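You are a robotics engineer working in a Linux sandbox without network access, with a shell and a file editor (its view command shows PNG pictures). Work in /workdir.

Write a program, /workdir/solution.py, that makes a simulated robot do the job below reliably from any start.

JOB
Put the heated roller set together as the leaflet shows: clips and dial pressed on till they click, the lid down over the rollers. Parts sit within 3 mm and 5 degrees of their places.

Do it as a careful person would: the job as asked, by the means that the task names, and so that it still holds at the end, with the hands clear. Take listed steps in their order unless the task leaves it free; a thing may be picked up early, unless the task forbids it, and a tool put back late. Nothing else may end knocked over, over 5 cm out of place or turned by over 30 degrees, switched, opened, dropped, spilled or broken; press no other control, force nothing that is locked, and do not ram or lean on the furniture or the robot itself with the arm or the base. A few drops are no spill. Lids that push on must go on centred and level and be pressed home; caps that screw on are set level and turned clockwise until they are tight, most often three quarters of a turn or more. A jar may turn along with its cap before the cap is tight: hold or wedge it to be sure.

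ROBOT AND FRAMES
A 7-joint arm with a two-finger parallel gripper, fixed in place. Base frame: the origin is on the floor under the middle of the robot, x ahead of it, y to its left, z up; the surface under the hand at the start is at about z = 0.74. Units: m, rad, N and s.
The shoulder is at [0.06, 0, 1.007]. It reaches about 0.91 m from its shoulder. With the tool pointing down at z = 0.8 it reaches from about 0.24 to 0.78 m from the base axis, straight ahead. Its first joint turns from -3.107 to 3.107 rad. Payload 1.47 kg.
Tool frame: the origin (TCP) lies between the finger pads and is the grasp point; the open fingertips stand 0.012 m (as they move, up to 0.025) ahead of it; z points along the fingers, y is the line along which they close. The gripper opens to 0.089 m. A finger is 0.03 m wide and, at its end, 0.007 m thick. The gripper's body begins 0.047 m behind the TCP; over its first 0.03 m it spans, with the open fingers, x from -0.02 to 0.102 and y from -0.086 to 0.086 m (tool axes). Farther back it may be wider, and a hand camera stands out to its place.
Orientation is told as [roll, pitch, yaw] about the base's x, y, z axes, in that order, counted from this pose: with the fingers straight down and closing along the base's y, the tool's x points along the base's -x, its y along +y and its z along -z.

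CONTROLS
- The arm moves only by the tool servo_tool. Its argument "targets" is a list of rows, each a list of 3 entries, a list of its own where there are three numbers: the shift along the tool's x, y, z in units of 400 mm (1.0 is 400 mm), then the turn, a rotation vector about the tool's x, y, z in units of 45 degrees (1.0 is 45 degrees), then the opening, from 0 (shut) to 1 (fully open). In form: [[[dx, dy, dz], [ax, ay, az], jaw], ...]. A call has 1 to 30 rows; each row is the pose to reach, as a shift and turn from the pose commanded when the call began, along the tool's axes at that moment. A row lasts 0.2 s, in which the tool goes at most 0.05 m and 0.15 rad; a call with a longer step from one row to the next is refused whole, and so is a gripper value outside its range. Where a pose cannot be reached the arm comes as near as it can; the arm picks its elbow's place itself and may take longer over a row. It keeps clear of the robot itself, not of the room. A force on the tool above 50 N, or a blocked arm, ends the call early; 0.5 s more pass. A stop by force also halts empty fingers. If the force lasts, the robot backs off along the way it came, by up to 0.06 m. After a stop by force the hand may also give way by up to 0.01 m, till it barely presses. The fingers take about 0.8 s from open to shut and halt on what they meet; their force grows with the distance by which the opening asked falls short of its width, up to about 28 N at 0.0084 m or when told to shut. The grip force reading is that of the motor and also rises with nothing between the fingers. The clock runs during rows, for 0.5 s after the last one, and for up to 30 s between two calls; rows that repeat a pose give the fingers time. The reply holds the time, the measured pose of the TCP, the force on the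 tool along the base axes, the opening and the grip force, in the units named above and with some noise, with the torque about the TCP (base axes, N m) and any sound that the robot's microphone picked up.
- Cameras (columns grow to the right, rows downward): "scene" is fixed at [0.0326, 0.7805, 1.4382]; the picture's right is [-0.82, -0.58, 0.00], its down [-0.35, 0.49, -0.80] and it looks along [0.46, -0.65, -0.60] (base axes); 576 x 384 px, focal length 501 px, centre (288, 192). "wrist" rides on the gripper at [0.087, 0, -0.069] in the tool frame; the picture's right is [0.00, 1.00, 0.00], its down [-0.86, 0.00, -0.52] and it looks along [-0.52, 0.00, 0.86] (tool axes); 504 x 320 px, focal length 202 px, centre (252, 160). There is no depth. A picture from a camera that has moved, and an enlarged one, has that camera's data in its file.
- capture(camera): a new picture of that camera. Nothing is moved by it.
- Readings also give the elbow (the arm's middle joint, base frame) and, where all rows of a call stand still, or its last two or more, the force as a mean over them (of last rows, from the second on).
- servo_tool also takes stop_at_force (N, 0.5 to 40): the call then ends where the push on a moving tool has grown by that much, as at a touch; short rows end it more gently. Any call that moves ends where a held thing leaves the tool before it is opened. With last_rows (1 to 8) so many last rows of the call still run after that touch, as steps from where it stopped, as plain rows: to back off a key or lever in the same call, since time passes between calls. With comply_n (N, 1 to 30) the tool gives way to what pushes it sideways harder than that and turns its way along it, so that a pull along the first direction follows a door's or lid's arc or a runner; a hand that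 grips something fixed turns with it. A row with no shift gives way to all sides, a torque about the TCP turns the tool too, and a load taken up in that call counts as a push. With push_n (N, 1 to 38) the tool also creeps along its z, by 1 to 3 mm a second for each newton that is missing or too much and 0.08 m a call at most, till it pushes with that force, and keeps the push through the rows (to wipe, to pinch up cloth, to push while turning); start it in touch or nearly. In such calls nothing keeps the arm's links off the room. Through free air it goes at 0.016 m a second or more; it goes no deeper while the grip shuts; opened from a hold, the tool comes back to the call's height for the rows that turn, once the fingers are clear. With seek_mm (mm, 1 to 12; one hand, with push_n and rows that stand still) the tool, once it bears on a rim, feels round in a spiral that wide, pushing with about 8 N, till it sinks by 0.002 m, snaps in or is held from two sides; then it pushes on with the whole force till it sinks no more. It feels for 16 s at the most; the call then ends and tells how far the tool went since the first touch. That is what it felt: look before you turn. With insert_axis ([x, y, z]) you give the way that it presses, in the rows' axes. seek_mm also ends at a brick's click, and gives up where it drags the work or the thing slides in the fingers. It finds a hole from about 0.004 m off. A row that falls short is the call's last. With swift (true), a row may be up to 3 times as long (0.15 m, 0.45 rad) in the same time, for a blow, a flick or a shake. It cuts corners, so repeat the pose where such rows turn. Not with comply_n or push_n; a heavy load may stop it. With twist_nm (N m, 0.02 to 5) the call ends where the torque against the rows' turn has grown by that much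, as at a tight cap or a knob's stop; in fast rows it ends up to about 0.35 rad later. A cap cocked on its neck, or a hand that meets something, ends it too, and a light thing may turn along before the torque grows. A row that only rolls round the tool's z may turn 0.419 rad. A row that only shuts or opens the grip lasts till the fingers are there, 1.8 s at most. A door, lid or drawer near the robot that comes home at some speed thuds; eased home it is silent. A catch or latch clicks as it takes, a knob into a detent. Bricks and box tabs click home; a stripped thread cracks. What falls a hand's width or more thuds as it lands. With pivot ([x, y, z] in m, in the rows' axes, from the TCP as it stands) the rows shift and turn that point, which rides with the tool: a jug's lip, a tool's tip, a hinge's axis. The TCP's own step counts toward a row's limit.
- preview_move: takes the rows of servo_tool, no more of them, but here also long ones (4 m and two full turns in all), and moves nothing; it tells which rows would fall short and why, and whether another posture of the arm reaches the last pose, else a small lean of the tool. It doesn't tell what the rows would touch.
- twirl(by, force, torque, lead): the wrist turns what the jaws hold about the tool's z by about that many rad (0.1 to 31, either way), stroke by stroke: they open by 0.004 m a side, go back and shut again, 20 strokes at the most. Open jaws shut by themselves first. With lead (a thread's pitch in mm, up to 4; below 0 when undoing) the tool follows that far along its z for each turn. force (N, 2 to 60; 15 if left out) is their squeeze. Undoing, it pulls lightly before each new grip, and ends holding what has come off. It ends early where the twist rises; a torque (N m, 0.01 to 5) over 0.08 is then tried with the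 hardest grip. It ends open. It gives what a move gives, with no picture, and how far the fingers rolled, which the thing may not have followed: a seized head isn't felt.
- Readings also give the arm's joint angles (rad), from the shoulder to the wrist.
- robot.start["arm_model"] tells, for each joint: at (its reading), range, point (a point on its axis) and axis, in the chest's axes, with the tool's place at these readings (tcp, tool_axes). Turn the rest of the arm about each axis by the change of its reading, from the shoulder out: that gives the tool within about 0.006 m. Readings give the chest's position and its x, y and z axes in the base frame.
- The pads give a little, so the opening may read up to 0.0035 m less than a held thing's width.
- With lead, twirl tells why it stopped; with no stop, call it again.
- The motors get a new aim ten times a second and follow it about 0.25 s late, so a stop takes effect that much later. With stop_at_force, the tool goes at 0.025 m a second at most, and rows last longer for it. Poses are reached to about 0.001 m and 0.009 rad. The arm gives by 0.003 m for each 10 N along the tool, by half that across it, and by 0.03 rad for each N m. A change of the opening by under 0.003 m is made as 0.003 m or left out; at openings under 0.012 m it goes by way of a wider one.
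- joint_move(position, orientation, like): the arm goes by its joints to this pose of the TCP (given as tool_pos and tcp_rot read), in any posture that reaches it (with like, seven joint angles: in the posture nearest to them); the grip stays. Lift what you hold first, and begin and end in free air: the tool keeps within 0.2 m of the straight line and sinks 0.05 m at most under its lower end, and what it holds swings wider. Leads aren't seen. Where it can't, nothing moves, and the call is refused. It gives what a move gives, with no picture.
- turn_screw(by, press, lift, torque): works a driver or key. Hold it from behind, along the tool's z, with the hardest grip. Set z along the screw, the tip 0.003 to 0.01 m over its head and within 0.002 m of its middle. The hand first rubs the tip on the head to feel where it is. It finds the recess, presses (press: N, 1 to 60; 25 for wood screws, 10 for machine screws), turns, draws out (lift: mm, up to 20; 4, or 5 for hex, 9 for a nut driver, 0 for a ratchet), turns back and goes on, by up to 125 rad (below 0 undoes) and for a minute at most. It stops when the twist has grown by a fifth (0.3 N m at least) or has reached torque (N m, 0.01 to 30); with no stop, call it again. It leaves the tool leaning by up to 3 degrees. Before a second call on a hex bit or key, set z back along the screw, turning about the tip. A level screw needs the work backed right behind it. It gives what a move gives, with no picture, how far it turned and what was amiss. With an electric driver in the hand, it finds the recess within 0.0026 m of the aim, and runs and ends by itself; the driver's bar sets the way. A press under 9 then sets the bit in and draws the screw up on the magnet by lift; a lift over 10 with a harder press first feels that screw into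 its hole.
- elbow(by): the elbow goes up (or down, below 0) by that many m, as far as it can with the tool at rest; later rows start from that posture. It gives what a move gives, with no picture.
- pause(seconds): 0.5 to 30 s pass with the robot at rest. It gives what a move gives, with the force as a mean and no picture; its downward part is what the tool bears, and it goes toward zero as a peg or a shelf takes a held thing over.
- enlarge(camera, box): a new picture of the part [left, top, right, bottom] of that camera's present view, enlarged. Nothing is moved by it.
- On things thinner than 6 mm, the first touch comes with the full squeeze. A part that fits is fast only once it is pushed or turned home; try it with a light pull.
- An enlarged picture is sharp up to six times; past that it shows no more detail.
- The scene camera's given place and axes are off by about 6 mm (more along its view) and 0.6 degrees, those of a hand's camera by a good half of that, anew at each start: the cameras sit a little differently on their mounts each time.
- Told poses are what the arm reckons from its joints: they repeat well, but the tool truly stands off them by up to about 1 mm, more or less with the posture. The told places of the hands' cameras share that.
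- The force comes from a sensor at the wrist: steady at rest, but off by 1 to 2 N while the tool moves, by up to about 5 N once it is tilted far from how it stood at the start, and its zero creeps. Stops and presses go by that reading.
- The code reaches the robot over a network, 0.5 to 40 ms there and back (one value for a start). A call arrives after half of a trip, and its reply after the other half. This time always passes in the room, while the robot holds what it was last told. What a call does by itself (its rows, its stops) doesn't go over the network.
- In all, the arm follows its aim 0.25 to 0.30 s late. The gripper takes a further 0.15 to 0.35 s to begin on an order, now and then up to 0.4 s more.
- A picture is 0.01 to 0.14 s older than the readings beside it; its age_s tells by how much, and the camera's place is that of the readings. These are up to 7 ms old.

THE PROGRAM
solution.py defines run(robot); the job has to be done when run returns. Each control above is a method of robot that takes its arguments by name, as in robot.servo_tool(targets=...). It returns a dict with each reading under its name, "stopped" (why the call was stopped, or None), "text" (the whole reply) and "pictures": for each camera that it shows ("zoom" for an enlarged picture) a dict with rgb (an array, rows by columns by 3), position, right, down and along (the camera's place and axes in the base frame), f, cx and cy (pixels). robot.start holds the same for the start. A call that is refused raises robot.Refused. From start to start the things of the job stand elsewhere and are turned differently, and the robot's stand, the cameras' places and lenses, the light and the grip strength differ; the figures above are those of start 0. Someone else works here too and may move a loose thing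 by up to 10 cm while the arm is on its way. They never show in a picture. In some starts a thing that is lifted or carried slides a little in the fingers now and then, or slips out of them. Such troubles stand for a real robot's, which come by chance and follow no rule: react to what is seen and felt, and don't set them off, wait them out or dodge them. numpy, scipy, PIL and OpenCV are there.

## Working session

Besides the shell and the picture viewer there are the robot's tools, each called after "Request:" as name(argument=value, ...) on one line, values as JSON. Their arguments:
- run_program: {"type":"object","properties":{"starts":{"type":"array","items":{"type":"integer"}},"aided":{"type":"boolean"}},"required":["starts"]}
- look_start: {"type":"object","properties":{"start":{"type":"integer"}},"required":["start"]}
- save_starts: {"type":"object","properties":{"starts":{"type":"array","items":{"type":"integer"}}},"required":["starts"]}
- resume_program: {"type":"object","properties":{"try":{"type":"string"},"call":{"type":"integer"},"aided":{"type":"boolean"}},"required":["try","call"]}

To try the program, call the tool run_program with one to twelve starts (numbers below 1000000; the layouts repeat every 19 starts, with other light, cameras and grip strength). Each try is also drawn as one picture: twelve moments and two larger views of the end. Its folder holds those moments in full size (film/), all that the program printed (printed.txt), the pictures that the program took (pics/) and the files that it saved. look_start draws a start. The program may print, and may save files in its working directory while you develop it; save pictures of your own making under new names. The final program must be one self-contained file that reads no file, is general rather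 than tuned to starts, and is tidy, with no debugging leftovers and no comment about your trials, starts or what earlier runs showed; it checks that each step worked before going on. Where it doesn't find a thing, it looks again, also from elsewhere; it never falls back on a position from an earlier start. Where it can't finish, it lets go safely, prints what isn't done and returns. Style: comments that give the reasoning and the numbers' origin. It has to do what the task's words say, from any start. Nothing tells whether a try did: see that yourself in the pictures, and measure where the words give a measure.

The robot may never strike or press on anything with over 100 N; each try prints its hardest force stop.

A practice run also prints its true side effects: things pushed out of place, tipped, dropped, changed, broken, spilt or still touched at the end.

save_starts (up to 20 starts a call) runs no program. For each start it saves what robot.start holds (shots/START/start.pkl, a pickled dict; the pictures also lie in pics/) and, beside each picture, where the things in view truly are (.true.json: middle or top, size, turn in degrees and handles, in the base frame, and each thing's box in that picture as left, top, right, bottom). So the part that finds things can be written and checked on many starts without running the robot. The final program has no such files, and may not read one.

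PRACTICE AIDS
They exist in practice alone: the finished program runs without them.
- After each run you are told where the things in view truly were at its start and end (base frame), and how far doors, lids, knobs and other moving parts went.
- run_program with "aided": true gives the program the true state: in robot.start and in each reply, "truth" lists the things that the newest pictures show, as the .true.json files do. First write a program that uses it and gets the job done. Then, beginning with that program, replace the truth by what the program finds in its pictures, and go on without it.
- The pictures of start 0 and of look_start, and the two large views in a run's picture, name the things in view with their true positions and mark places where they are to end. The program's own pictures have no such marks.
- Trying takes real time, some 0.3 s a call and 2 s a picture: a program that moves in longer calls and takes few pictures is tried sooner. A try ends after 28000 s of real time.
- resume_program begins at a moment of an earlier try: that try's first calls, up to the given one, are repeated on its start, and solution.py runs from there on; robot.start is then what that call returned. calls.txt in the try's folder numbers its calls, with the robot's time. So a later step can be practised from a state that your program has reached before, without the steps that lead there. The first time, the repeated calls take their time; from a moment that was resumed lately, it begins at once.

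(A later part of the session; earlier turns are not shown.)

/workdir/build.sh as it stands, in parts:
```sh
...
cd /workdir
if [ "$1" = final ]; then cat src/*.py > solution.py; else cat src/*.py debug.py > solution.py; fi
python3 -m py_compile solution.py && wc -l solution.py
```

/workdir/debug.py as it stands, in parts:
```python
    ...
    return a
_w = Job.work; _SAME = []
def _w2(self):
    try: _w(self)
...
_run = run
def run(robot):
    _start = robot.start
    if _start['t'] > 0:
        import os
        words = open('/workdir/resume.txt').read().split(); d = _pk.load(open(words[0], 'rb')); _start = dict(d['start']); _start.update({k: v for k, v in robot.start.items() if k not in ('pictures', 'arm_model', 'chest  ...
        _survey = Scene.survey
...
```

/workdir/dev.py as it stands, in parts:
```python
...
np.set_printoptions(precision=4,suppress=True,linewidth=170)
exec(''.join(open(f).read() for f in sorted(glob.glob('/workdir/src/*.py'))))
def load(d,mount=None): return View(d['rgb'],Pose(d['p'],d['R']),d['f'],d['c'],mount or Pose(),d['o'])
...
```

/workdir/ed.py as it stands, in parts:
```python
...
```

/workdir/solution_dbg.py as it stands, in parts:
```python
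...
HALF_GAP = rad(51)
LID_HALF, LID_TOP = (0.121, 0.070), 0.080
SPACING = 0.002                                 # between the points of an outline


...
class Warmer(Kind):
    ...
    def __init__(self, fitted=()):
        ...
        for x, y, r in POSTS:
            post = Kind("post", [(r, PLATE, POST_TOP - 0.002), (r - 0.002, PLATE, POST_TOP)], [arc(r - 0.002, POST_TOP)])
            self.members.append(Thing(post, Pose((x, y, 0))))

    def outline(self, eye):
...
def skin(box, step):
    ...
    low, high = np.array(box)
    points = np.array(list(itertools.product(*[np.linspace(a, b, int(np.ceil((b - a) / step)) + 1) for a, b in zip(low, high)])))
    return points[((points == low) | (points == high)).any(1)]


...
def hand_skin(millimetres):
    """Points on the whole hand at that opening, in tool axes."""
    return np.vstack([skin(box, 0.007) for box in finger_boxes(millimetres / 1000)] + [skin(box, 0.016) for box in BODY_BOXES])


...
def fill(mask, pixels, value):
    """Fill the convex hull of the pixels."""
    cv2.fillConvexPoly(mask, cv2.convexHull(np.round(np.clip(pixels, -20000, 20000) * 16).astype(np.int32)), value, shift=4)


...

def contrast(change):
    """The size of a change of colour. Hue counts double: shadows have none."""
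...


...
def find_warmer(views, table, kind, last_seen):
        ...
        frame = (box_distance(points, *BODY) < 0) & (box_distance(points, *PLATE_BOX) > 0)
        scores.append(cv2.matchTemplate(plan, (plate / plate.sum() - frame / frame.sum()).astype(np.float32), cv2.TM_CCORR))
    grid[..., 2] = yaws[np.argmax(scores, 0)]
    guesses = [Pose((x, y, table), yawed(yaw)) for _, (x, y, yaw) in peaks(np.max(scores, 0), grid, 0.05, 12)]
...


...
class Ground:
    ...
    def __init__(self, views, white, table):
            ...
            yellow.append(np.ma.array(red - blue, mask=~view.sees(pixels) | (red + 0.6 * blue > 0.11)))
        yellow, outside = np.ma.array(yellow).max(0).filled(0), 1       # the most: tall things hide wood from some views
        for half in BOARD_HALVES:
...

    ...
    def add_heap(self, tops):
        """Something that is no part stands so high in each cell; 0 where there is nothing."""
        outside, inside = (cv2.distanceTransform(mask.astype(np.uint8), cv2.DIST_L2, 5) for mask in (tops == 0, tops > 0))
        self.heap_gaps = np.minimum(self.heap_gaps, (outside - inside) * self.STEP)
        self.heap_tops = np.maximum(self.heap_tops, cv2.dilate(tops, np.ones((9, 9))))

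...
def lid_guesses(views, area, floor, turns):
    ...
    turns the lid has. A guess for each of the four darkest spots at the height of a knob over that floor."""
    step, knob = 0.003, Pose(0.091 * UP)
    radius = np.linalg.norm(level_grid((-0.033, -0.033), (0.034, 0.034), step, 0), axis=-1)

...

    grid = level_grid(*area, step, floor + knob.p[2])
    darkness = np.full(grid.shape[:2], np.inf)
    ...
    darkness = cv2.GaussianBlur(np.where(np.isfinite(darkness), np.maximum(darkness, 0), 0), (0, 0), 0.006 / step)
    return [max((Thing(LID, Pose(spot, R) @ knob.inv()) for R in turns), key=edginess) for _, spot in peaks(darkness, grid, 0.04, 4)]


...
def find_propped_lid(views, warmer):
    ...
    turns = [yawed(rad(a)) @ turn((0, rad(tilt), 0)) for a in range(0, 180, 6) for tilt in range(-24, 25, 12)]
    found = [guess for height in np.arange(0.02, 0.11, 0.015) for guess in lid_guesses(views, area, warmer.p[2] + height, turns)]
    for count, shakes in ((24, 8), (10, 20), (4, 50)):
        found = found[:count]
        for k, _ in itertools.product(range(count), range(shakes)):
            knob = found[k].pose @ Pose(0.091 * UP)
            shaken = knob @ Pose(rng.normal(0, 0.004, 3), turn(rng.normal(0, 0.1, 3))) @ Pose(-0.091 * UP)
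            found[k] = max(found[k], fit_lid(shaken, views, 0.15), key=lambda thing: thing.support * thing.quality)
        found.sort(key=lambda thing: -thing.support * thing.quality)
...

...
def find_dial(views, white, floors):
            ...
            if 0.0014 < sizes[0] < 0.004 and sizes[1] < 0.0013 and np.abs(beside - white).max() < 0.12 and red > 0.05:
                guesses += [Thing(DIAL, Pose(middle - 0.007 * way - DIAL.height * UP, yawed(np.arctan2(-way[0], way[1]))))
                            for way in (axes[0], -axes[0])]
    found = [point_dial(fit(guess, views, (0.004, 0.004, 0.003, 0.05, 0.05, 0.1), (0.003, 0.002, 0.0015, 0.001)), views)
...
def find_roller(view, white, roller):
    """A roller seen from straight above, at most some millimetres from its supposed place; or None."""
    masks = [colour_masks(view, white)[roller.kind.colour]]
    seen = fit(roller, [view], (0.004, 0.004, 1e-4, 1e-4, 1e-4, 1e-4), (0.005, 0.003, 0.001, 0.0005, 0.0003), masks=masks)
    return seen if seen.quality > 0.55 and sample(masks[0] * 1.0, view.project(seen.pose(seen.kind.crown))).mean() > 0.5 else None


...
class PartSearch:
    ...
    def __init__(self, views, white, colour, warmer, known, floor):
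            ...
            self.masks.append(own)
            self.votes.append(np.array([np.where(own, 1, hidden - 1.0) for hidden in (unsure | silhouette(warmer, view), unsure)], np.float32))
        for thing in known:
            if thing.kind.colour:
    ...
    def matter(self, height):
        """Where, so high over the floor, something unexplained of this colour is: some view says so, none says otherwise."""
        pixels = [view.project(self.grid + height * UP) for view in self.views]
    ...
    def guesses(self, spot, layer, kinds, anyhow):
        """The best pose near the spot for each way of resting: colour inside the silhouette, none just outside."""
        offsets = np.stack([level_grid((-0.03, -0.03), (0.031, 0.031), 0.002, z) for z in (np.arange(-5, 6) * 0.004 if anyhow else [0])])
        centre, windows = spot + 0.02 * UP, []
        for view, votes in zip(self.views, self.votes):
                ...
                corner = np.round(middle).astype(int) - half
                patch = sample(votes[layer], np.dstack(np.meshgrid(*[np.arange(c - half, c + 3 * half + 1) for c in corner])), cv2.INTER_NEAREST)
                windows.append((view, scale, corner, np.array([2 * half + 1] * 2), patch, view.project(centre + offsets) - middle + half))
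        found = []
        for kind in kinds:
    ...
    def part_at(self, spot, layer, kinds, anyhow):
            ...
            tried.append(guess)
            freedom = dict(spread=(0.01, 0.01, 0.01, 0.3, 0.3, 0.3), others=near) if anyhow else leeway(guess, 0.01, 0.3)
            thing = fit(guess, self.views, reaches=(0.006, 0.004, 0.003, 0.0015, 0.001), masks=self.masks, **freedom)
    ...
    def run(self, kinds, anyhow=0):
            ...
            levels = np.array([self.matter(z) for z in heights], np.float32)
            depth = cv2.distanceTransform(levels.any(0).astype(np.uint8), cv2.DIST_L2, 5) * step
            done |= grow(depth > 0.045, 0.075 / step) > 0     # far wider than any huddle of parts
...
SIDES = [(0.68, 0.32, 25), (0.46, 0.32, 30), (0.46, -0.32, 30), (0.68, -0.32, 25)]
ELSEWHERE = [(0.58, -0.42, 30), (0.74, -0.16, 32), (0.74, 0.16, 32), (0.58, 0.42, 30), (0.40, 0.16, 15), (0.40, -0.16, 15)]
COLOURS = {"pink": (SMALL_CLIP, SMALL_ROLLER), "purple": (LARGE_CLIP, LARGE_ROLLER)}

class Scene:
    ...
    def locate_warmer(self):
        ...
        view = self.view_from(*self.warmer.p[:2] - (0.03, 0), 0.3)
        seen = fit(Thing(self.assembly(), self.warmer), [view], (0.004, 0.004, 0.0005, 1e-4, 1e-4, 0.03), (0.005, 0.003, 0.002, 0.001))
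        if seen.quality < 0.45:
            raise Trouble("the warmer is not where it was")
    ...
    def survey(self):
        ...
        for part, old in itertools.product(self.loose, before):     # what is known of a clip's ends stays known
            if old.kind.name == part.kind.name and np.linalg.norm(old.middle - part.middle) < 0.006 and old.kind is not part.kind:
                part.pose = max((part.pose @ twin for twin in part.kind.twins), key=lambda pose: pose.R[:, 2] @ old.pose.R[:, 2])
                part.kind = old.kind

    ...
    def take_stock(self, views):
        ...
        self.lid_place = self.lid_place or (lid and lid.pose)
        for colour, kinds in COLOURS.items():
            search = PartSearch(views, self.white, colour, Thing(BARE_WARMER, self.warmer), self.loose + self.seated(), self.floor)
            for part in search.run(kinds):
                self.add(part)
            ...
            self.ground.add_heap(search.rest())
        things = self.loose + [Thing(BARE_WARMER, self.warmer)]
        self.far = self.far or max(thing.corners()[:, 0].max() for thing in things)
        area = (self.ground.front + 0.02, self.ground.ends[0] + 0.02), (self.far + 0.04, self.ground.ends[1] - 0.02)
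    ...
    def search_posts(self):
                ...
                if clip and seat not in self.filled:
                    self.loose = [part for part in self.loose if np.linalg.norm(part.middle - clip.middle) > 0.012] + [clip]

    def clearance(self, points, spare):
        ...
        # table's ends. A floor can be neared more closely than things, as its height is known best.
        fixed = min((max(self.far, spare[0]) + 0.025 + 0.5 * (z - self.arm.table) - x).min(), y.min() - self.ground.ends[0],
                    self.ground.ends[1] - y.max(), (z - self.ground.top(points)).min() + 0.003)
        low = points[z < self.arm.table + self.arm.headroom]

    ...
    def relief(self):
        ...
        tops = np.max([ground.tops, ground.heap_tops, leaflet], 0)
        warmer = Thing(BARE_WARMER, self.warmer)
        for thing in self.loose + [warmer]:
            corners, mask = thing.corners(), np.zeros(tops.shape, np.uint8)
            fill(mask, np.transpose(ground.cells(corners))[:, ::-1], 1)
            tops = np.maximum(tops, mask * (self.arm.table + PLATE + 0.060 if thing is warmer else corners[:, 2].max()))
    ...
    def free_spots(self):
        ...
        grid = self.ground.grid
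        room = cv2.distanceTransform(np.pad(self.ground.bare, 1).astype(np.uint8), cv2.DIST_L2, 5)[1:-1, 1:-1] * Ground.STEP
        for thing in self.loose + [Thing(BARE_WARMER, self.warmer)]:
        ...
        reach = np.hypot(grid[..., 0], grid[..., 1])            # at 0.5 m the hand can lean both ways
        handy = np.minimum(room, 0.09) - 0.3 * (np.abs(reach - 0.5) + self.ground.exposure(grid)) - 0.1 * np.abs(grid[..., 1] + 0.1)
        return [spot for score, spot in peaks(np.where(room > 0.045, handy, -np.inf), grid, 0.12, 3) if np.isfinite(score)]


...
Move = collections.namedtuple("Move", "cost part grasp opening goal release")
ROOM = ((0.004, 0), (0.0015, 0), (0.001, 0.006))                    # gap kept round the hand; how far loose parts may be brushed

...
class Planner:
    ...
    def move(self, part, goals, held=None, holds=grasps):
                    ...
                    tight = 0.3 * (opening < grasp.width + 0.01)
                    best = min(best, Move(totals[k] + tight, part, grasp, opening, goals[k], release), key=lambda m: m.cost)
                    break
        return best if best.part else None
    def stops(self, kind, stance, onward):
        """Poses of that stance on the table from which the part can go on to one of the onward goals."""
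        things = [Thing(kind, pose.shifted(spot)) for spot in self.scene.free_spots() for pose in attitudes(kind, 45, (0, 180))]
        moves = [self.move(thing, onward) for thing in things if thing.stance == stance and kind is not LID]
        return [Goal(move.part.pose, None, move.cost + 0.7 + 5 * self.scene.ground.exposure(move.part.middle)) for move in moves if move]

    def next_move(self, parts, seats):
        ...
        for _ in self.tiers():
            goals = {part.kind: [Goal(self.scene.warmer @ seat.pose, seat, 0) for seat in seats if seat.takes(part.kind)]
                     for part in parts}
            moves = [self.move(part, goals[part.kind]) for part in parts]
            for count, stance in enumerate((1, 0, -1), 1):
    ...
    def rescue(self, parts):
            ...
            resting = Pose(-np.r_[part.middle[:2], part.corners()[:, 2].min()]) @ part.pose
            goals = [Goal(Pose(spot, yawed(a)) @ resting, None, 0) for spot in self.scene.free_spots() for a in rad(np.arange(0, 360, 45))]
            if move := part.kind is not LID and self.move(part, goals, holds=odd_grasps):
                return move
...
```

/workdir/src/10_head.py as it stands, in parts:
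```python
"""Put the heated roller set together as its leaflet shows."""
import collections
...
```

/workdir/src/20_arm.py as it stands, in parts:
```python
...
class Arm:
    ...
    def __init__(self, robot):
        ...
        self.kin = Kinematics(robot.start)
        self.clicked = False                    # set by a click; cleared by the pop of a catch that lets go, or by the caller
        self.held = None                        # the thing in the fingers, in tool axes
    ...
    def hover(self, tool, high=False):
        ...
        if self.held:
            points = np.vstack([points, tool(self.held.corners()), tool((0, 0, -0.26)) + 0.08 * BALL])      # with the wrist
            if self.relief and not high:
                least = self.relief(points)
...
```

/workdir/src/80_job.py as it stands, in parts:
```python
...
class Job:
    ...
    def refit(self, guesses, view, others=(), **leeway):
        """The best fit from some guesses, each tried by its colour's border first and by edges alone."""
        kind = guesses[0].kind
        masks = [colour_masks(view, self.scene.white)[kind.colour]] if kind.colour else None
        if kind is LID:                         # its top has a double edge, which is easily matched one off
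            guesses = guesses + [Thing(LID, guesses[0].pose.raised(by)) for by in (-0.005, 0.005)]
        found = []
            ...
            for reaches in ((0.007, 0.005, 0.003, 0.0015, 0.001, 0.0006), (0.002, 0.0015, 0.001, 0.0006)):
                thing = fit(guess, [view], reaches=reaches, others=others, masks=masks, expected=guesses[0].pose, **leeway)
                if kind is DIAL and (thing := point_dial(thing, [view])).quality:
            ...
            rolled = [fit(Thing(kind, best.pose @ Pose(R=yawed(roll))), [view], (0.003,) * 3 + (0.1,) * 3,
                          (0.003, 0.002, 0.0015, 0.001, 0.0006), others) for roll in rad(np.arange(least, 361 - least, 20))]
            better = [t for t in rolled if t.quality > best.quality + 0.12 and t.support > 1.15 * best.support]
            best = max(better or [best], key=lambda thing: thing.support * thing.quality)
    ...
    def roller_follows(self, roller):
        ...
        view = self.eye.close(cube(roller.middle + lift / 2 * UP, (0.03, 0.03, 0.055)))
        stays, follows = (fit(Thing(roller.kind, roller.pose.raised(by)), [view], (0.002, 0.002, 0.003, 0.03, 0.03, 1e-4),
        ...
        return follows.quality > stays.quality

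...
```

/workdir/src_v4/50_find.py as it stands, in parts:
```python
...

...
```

```bash
cd /workdir; rm -rf src_v6; cp -r src src_v6; cat > e1.py <<'E'
from ed import *
H,A,T,V,F,S,P,J=['src/'+n+'.py' for n in '10_head 20_arm 25_things 30_view 50_find 60_scene 70_plan 80_job'.split()]
sub(H,'"""Put the heated roller set together as its leaflet shows."""','''"""Put the heated roller set together as its leaflet shows: dial, rollers, clips, lid.

The hand camera surveys the table, and models of the parts are fitted to the edges in its pictures. Each part is
measured again before it is grasped and once more in the fingers, and is brought onto its seat by touch. The dial and
the clips are pushed till a click is heard, and are turned square before the lid goes on. Whatever goes amiss leads to
a fresh survey, from which the work goes on. Lengths are in m, angles in rad and forces in N, unless told otherwise.
"""''')
sub(A,"# set by a click; cleared by the pop of a catch that lets go, or by the caller","# set by a click, cleared by the pop of a catch that lets go")
sub(A,"""            points = np.vstack([points, tool(self.held.corners()), tool((0, 0, -0.26)) + 0.08 * BALL])      # with the wrist
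""","""            wrist = tool((0, 0, -0.26)) + 0.08 * BALL
            points = np.vstack([points, tool(self.held.corners()), wrist])
""")
sub(T,"""            post = Kind("post", [(r, PLATE, POST_TOP - 0.002), (r - 0.002, PLATE, POST_TOP)], [arc(r - 0.002, POST_TOP)])
            self.members.append(Thing(post, Pose((x, y, 0))))
""","""            solids = [(r, PLATE, POST_TOP - 0.002), (r - 0.002, PLATE, POST_TOP)]
            self.members.append(Thing(Kind("post", solids, [arc(r - 0.002, POST_TOP)]), Pose((x, y, 0))))
""")
sub(T,"""    points = np.array(list(itertools.product(*[np.linspace(a, b, int(np.ceil((b - a) / step)) + 1) for a, b in zip(low, high)])))
""","""    ticks = [np.linspace(a, b, int(np.ceil((b - a) / step)) + 1) for a, b in zip(low, high)]
    points = np.array(list(itertools.product(*ticks)))
""")
sub(T,"""    return np.vstack([skin(box, 0.007) for box in finger_boxes(millimetres / 1000)] + [skin(box, 0.016) for box in BODY_BOXES])
""","""    fingers = [skin(box, 0.007) for box in finger_boxes(millimetres / 1000)]
    return np.vstack(fingers + [skin(box, 0.016) for box in BODY_BOXES])
""")
sub(V,"""    cv2.fillConvexPoly(mask, cv2.convexHull(np.round(np.clip(pixels, -20000, 20000) * 16).astype(np.int32)), value, shift=4)
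""","""    sixteenths = np.round(np.clip(pixels, -20000, 20000) * 16).astype(np.int32)
    cv2.fillConvexPoly(mask, cv2.convexHull(sixteenths), value, shift=4)
""")
sub(F,"""        scores.append(cv2.matchTemplate(plan, (plate / plate.sum() - frame / frame.sum()).astype(np.float32), cv2.TM_CCORR))
""","""        pattern = plate / plate.sum() - frame / frame.sum()
        scores.append(cv2.matchTemplate(plan, pattern.astype(np.float32), cv2.TM_CCORR))
""")
sub(F,"filled(0), 1       # the most: tall things","filled(0), 1   # the most: tall things")
sub(F,"""        outside, inside = (cv2.distanceTransform(mask.astype(np.uint8), cv2.DIST_L2, 5) for mask in (tops == 0, tops > 0))
        self.heap_gaps = np.minimum(self.heap_gaps, (outside - inside) * self.STEP)
""","""        self.heap_gaps = np.minimum(self.heap_gaps, (depth_in(tops == 0) - depth_in(tops > 0)) * self.STEP)
""")
sub(V,'''def contrast(change):''','''def depth_in(mask):
    """How many pixels each one lies inside the mask."""
    return cv2.distanceTransform(mask.astype(np.uint8), cv2.DIST_L2, 5)


def contrast(change):''')
sub(F,"cv2.distanceTransform(levels.any(0).astype(np.uint8), cv2.DIST_L2, 5) * step","depth_in(levels.any(0)) * step")
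sub(S,"cv2.distanceTransform(np.pad(self.ground.bare, 1).astype(np.uint8), cv2.DIST_L2, 5)[1:-1, 1:-1]","depth_in(np.pad(self.ground.bare, 1))[1:-1, 1:-1]")
sub(F,"""    return [max((Thing(LID, Pose(spot, R) @ knob.inv()) for R in turns), key=edginess) for _, spot in peaks(darkness, grid, 0.04, 4)]
""","""    return [max((Thing(LID, Pose(spot, R) @ KNOB.inv()) for R in turns), key=edginess)
            for _, spot in peaks(darkness, grid, 0.04, 4)]
""")
sub(F,"    step, knob = 0.003, Pose(0.091 * UP)\n","    step = 0.003\n")
sub(F,"floor + knob.p[2])","floor + KNOB.p[2])")
sub(T,"LID_HALF, LID_TOP = (0.121, 0.070), 0.080\n","LID_HALF, LID_TOP = (0.121, 0.070), 0.080\nKNOB = Pose(0.091 * UP)                         # the middle of the lid's knob\n")
sub(F,"""    found = [guess for height in np.arange(0.02, 0.11, 0.015) for guess in lid_guesses(views, area, warmer.p[2] + height, turns)]
""","""    floors = warmer.p[2] + np.arange(0.02, 0.11, 0.015)         # up to the rollers' tops
    found = [guess for floor in floors for guess in lid_guesses(views, area, floor, turns)]
""")
sub(F,"""            knob = found[k].pose @ Pose(0.091 * UP)
            shaken = knob @ Pose(rng.normal(0, 0.004, 3), turn(rng.normal(0, 0.1, 3))) @ Pose(-0.091 * UP)
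""","""            shaken = found[k].pose @ KNOB @ Pose(rng.normal(0, 0.004, 3), turn(rng.normal(0, 0.1, 3))) @ KNOB.inv()
""")
sub(F,"""                guesses += [Thing(DIAL, Pose(middle - 0.007 * way - DIAL.height * UP, yawed(np.arctan2(-way[0], way[1]))))
""","""                foot = middle - DIAL.height * UP
                guesses += [Thing(DIAL, Pose(foot - 0.007 * way, yawed(np.arctan2(-way[0], way[1]))))
""")
sub(F,"""    masks = [colour_masks(view, white)[roller.kind.colour]]
    seen = fit(roller, [view], (0.004, 0.004, 1e-4, 1e-4, 1e-4, 1e-4), (0.005, 0.003, 0.001, 0.0005, 0.0003), masks=masks)
    return seen if seen.quality > 0.55 and sample(masks[0] * 1.0, view.project(seen.pose(seen.kind.crown))).mean() > 0.5 else None
""","""    mask = colour_masks(view, white)[roller.kind.colour]
    seen = fit(roller, [view], (0.004, 0.004) + (1e-4,) * 4, (0.005, 0.003, 0.001, 0.0005, 0.0003), masks=[mask])
    coloured = sample(mask * 1.0, view.project(seen.pose(seen.kind.crown))).mean()
    return seen if seen.quality > 0.55 and coloured > 0.5 else None
""")
sub(F,"""    A clip lies as an arch (roll 0) or on its back (180), or in between if propped; the flange props a lying roller by 3 degrees.\"\"\"""","""    A clip lies as an arch (roll 0) or on its back (180), or in between if propped; the flange props a lying roller
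    by 3 degrees.\"\"\"""")
sub(F,"""            self.votes.append(np.array([np.where(own, 1, hidden - 1.0) for hidden in (unsure | silhouette(warmer, view), unsure)], np.float32))
""","""            layers = [np.where(own, 1, hidden - 1.0) for hidden in (unsure | silhouette(warmer, view), unsure)]
            self.votes.append(np.array(layers, np.float32))
""")
sub(F,"something unexplained of this colour is: some view says so, none says otherwise.","something unexplained of this colour is: some view says so, none denies it.")
sub(F,"""        offsets = np.stack([level_grid((-0.03, -0.03), (0.031, 0.031), 0.002, z) for z in (np.arange(-5, 6) * 0.004 if anyhow else [0])])
""","""        lifts = np.arange(-5, 6) * 0.004 if anyhow else [0]
        offsets = np.stack([level_grid((-0.03, -0.03), (0.031, 0.031), 0.002, z) for z in lifts])
""")
sub(F,"""                patch = sample(votes[layer], np.dstack(np.meshgrid(*[np.arange(c - half, c + 3 * half + 1) for c in corner])), cv2.INTER_NEAREST)
                windows.append((view, scale, corner, np.array([2 * half + 1] * 2), patch, view.project(centre + offsets) - middle + half))
""","""                pixels = np.dstack(np.meshgrid(*[np.arange(c - half, c + 3 * half + 1) for c in corner]))
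                patch = sample(votes[layer], pixels, cv2.INTER_NEAREST)
                shifts = view.project(centre + offsets) - middle + half
                windows.append((view, scale, corner, np.array([2 * half + 1] * 2), patch, shifts))
""")
sub(F,"spread=(0.01, 0.01, 0.01, 0.3, 0.3, 0.3), others=near","spread=(0.01,) * 3 + (0.3,) * 3, others=near")
sub(S,"(0.74, 0.16, 32), (0.58, 0.42, 30), (0.40, 0.16, 15)","(0.74, 0.16, 32), (0.58, 0.42, 30),\n             (0.40, 0.16, 15)")
sub(S,"1e-4, 1e-4, 0.03), (0.005, 0.003, 0.002, 0.001))","1e-4, 1e-4, 0.03),\n                   (0.005, 0.003, 0.002, 0.001))")
sub(S,"""            if old.kind.name == part.kind.name and np.linalg.norm(old.middle - part.middle) < 0.006 and old.kind is not part.kind:
                part.pose = max((part.pose @ twin for twin in part.kind.twins), key=lambda pose: pose.R[:, 2] @ old.pose.R[:, 2])
""","""            same = old.kind.name == part.kind.name and np.linalg.norm(old.middle - part.middle) < 0.006
            if same and old.kind is not part.kind:
                ways = [part.pose @ twin for twin in part.kind.twins]
                part.pose = max(ways, key=lambda pose: pose.R[:, 2] @ old.pose.R[:, 2])
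""")
sub(S,"""        for colour, kinds in COLOURS.items():
            search = PartSearch(views, self.white, colour, Thing(BARE_WARMER, self.warmer), self.loose + self.seated(), self.floor)
""","""        warmer = Thing(BARE_WARMER, self.warmer)
        for colour, kinds in COLOURS.items():
            search = PartSearch(views, self.white, colour, warmer, self.loose + self.seated(), self.floor)
""")
sub(S,"        things = self.loose + [Thing(BARE_WARMER, self.warmer)]\n        self.far","        things = self.loose + [warmer]\n        self.far")
sub(S,"self.loose = [part for part in self.loose if np.linalg.norm(part.middle - clip.middle) > 0.012] + [clip]","self.loose = [p for p in self.loose if np.linalg.norm(p.middle - clip.middle) > 0.012] + [clip]")
sub(S,"""        fixed = min((max(self.far, spare[0]) + 0.025 + 0.5 * (z - self.arm.table) - x).min(), y.min() - self.ground.ends[0],
                    self.ground.ends[1] - y.max(), (z - self.ground.top(points)).min() + 0.003)
""","""        leaflet = max(self.far, spare[0]) + 0.025 + 0.5 * (z - self.arm.table)
        fixed = min((leaflet - x).min(), y.min() - self.ground.ends[0], self.ground.ends[1] - y.max(),
                    (z - self.ground.top(points)).min() + 0.003)
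""")
sub(S,"""        handy = np.minimum(room, 0.09) - 0.3 * (np.abs(reach - 0.5) + self.ground.exposure(grid)) - 0.1 * np.abs(grid[..., 1] + 0.1)
        return [spot for score, spot in peaks(np.where(room > 0.045, handy, -np.inf), grid, 0.12, 3) if np.isfinite(score)]
""","""        awkward = 0.3 * (np.abs(reach - 0.5) + self.ground.exposure(grid)) + 0.1 * np.abs(grid[..., 1] + 0.1)
        handy = np.where(room > 0.045, np.minimum(room, 0.09) - awkward, -np.inf)
        return [spot for score, spot in peaks(handy, grid, 0.12, 3) if np.isfinite(score)]
""")
sub(P,"ROOM = ((0.004, 0), (0.0015, 0), (0.001, 0.006))                    # gap kept round the hand; how far loose parts may be brushed","ROOM = ((0.004, 0), (0.0015, 0), (0.001, 0.006))    # gap kept round the hand; how far loose parts may be brushed")
sub(P,"""                    best = min(best, Move(totals[k] + tight, part, grasp, opening, goals[k], release), key=lambda m: m.cost)
""","""                    if totals[k] + tight < best.cost:
                        best = Move(totals[k] + tight, part, grasp, opening, goals[k], release)
""")
sub(P,"""        things = [Thing(kind, pose.shifted(spot)) for spot in self.scene.free_spots() for pose in attitudes(kind, 45, (0, 180))]
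""","""        things = [Thing(kind, pose.shifted(spot))
                  for spot in self.scene.free_spots() for pose in attitudes(kind, 45, (0, 180))]
""")
sub(P,"self.scene.ground.exposure(move.part.middle)) for move in moves if move]","self.scene.ground.exposure(move.part.middle))\n                for move in moves if move]")
sub(P,"""            goals = {part.kind: [Goal(self.scene.warmer @ seat.pose, seat, 0) for seat in seats if seat.takes(part.kind)]
                     for part in parts}
""","""            goals = {part.kind: [Goal(self.scene.warmer @ seat.pose, seat, 0)
                                 for seat in seats if seat.takes(part.kind)] for part in parts}
""")
sub(P,"@ resting, None, 0) for spot in self.scene.free_spots() for a in","@ resting, None, 0)\n                     for spot in self.scene.free_spots() for a in")
sub(J,"thing = fit(guess, [view], reaches=reaches, others=others, masks=masks, expected=guesses[0].pose, **leeway)","thing = fit(guess, [view], reaches=reaches, others=others, masks=masks, expected=expected, **leeway)")
sub(J,"        kind = guesses[0].kind\n","        kind, expected = guesses[0].kind, guesses[0].pose\n")
sub(J,"Thing(LID, guesses[0].pose.raised(by))","Thing(LID, expected.raised(by))")
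sub(J,"0.0006), others) for roll in rad(np.arange(least, 361 - least, 20))]","0.0006), others)\n                      for roll in rad(np.arange(least, 361 - least, 20))]")
sub(J,"""        stays, follows = (fit(Thing(roller.kind, roller.pose.raised(by)), [view], (0.002, 0.002, 0.003, 0.03, 0.03, 1e-4),
                              (0.003, 0.002, 0.001), [Thing(arm.held.kind, arm.pose @ arm.held.pose)]) for by in (0, lift))
""","""        spread, clip = (0.002, 0.002, 0.003, 0.03, 0.03, 1e-4), Thing(arm.held.kind, arm.pose @ arm.held.pose)
        stays, follows = (fit(Thing(roller.kind, roller.pose.raised(by)), [view], spread, (0.003, 0.002, 0.001), [clip])
                          for by in (0, lift))
""")
sub(J,"""            if isinstance(roller.kind, Roller) and np.linalg.norm(roller.middle - part.middle) < 0.01 and self.roller_follows(roller):
""","""            inside = isinstance(roller.kind, Roller) and np.linalg.norm(roller.middle - part.middle) < 0.01
            if inside and self.roller_follows(roller):
""")
sub(J,"""        force = arm.push(tool, 22) if seat.clicks and arm.pose.p[2] < tool.p[2] + 0.004 else 0     # let go, it drops down
""","""        cocked = arm.pose.p[2] >= tool.p[2] + 0.004             # such a clip drops down when it is let go
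        force = arm.push(tool, 22) if seat.clicks and not cocked else 0
""")
sub(J,"A lid that has fallen on the warmer may have turned clips, and is in the way: it goes back to where it stood.","A lid that has fallen on the warmer may have turned clips, and is in the way: it goes back to its board.")
sub(J,'''def run(robot):
    job, setbacks = Job(robot), 0
''','''def run(robot):
    job, setbacks = Job(robot), 0
    troubles = (Trouble, robot.Refused, ValueError, IndexError)     # the last two: pictures with nothing to measure
''')
sub(J,'''        except (Trouble, robot.Refused) as trouble:
            print(f"Looking''','''        except troubles as trouble:
            print(f"Looking''')
sub(J,'''    except (Trouble, robot.Refused) as trouble:''','''    except troubles as trouble:''')
sub('debug.py',"""        raise
Job.work""","""        raise
    except (ValueError, IndexError): _log('PRINT CRASH', _tb.format_exc()); raise
Job.work""")
E
python3 e1.py; ./build.sh; awk 'length($0)>120 {print FILENAME":"FNR":"length($0)":"$0}' src/*.py
cat > t_same.py <<'E'
import sys,glob,pickle,numpy as np
src=sys.argv[1]
code=open('dev.py').read().replace('/workdir/src/','/workdir/'+src+'/')
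exec(code)
def restock(f):
    d=pickle.load(open(f,'rb')); job=state(sorted(glob.glob(f[:f.rindex('/')]+'/m*.pkl'))[0]); sc=job.scene
    m=Pose(*d['mount']); views=[load(v,m) for v in d['survey']]; sc.warmer=Pose(*d['warmer']); sc.arm.table=d['table']; sc.filled=[s for st,fl in zip(STEPS,d['filled']) for s,x in zip(st,fl) if x]
    return d,job,views
for f in (sorted(glob.glob('runs/030_start79/s0*.pkl'))[0], sorted(glob.glob('runs/030_start87/s0*.pkl'))[3], 'runs/029_start77/s0082.pkl'):
    d,job,views=restock(f); sc=job.scene; sc.take_stock(views)
    print(len(sc.loose), np.sum([p.middle for p in sc.loose],0).round(6), np.round(sc.free_spots(),3).ravel(), find_warmer(views,sc.arm.table,sc.assembly(),None).pose.p)
    clips=[p for p in sc.loose if isinstance(p.kind,Clip)][:2]
    if clips:
        m=job.planner.next_move(clips,[s for s in CLIP_SEATS if s not in sc.filled]); print(round(m.cost,5),m.goal.pose.p)
E
(timeout 550 python3 t_same.py src > o1.txt 2>&1 & timeout 550 python3 t_same.py src_v6 > o2.txt 2>&1; wait); cat o1.txt; diff o1.txt o2.txt && echo same
```

```text
2351 solution.py
16 [ 9.7384  0.4241 12.3014] [ 0.476 -0.1    0.742  0.5    0.02   0.742  0.42  -0.208  0.742] [0.6869 0.0437 0.7405]
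1.90432 [0.5    0.02   0.7859]
4 [1.966  0.1013 3.0767] [ 0.424 -0.228  0.741  0.432 -0.028  0.741  0.392  0.308  0.741] [0.6459 0.0934 0.74  ]
0.00939 [0.6717 0.0123 0.79  ]
1 [0.6345 0.047  0.8478] [ 0.42  -0.1    0.743  0.408 -0.288  0.743  0.42   0.02   0.743] [ 0.6261 -0.0567  0.7415]
same
```

```bash
cd /workdir; rm -rf src_v7; cp -r src src_v7; cat > summ2.py <<'E'
import sys,glob,re
for r in sorted(glob.glob(f'runs/{sys.argv[1]}_start*')):
    L=open(r+'/log.txt').read().split('\n')
    print(r[9:], 'moves',sum('MOVE' in l for l in L), [l.split('PULL')[1] for l in L if 'PULL' in l], [l.split('VERDICT')[1][:80] for l in L if 'VERDICT' in l and l.split('VERDICT ')[1]!="['heat dial?']"],
          [l[:90] for l in L if ('HEARD' in l and 'thud' not in l) or 'CRASH' in l or 'Traceback' in l or ('STOPPED' in l and 'left the tool' not in l)])
E
```

```text
(no output)
```

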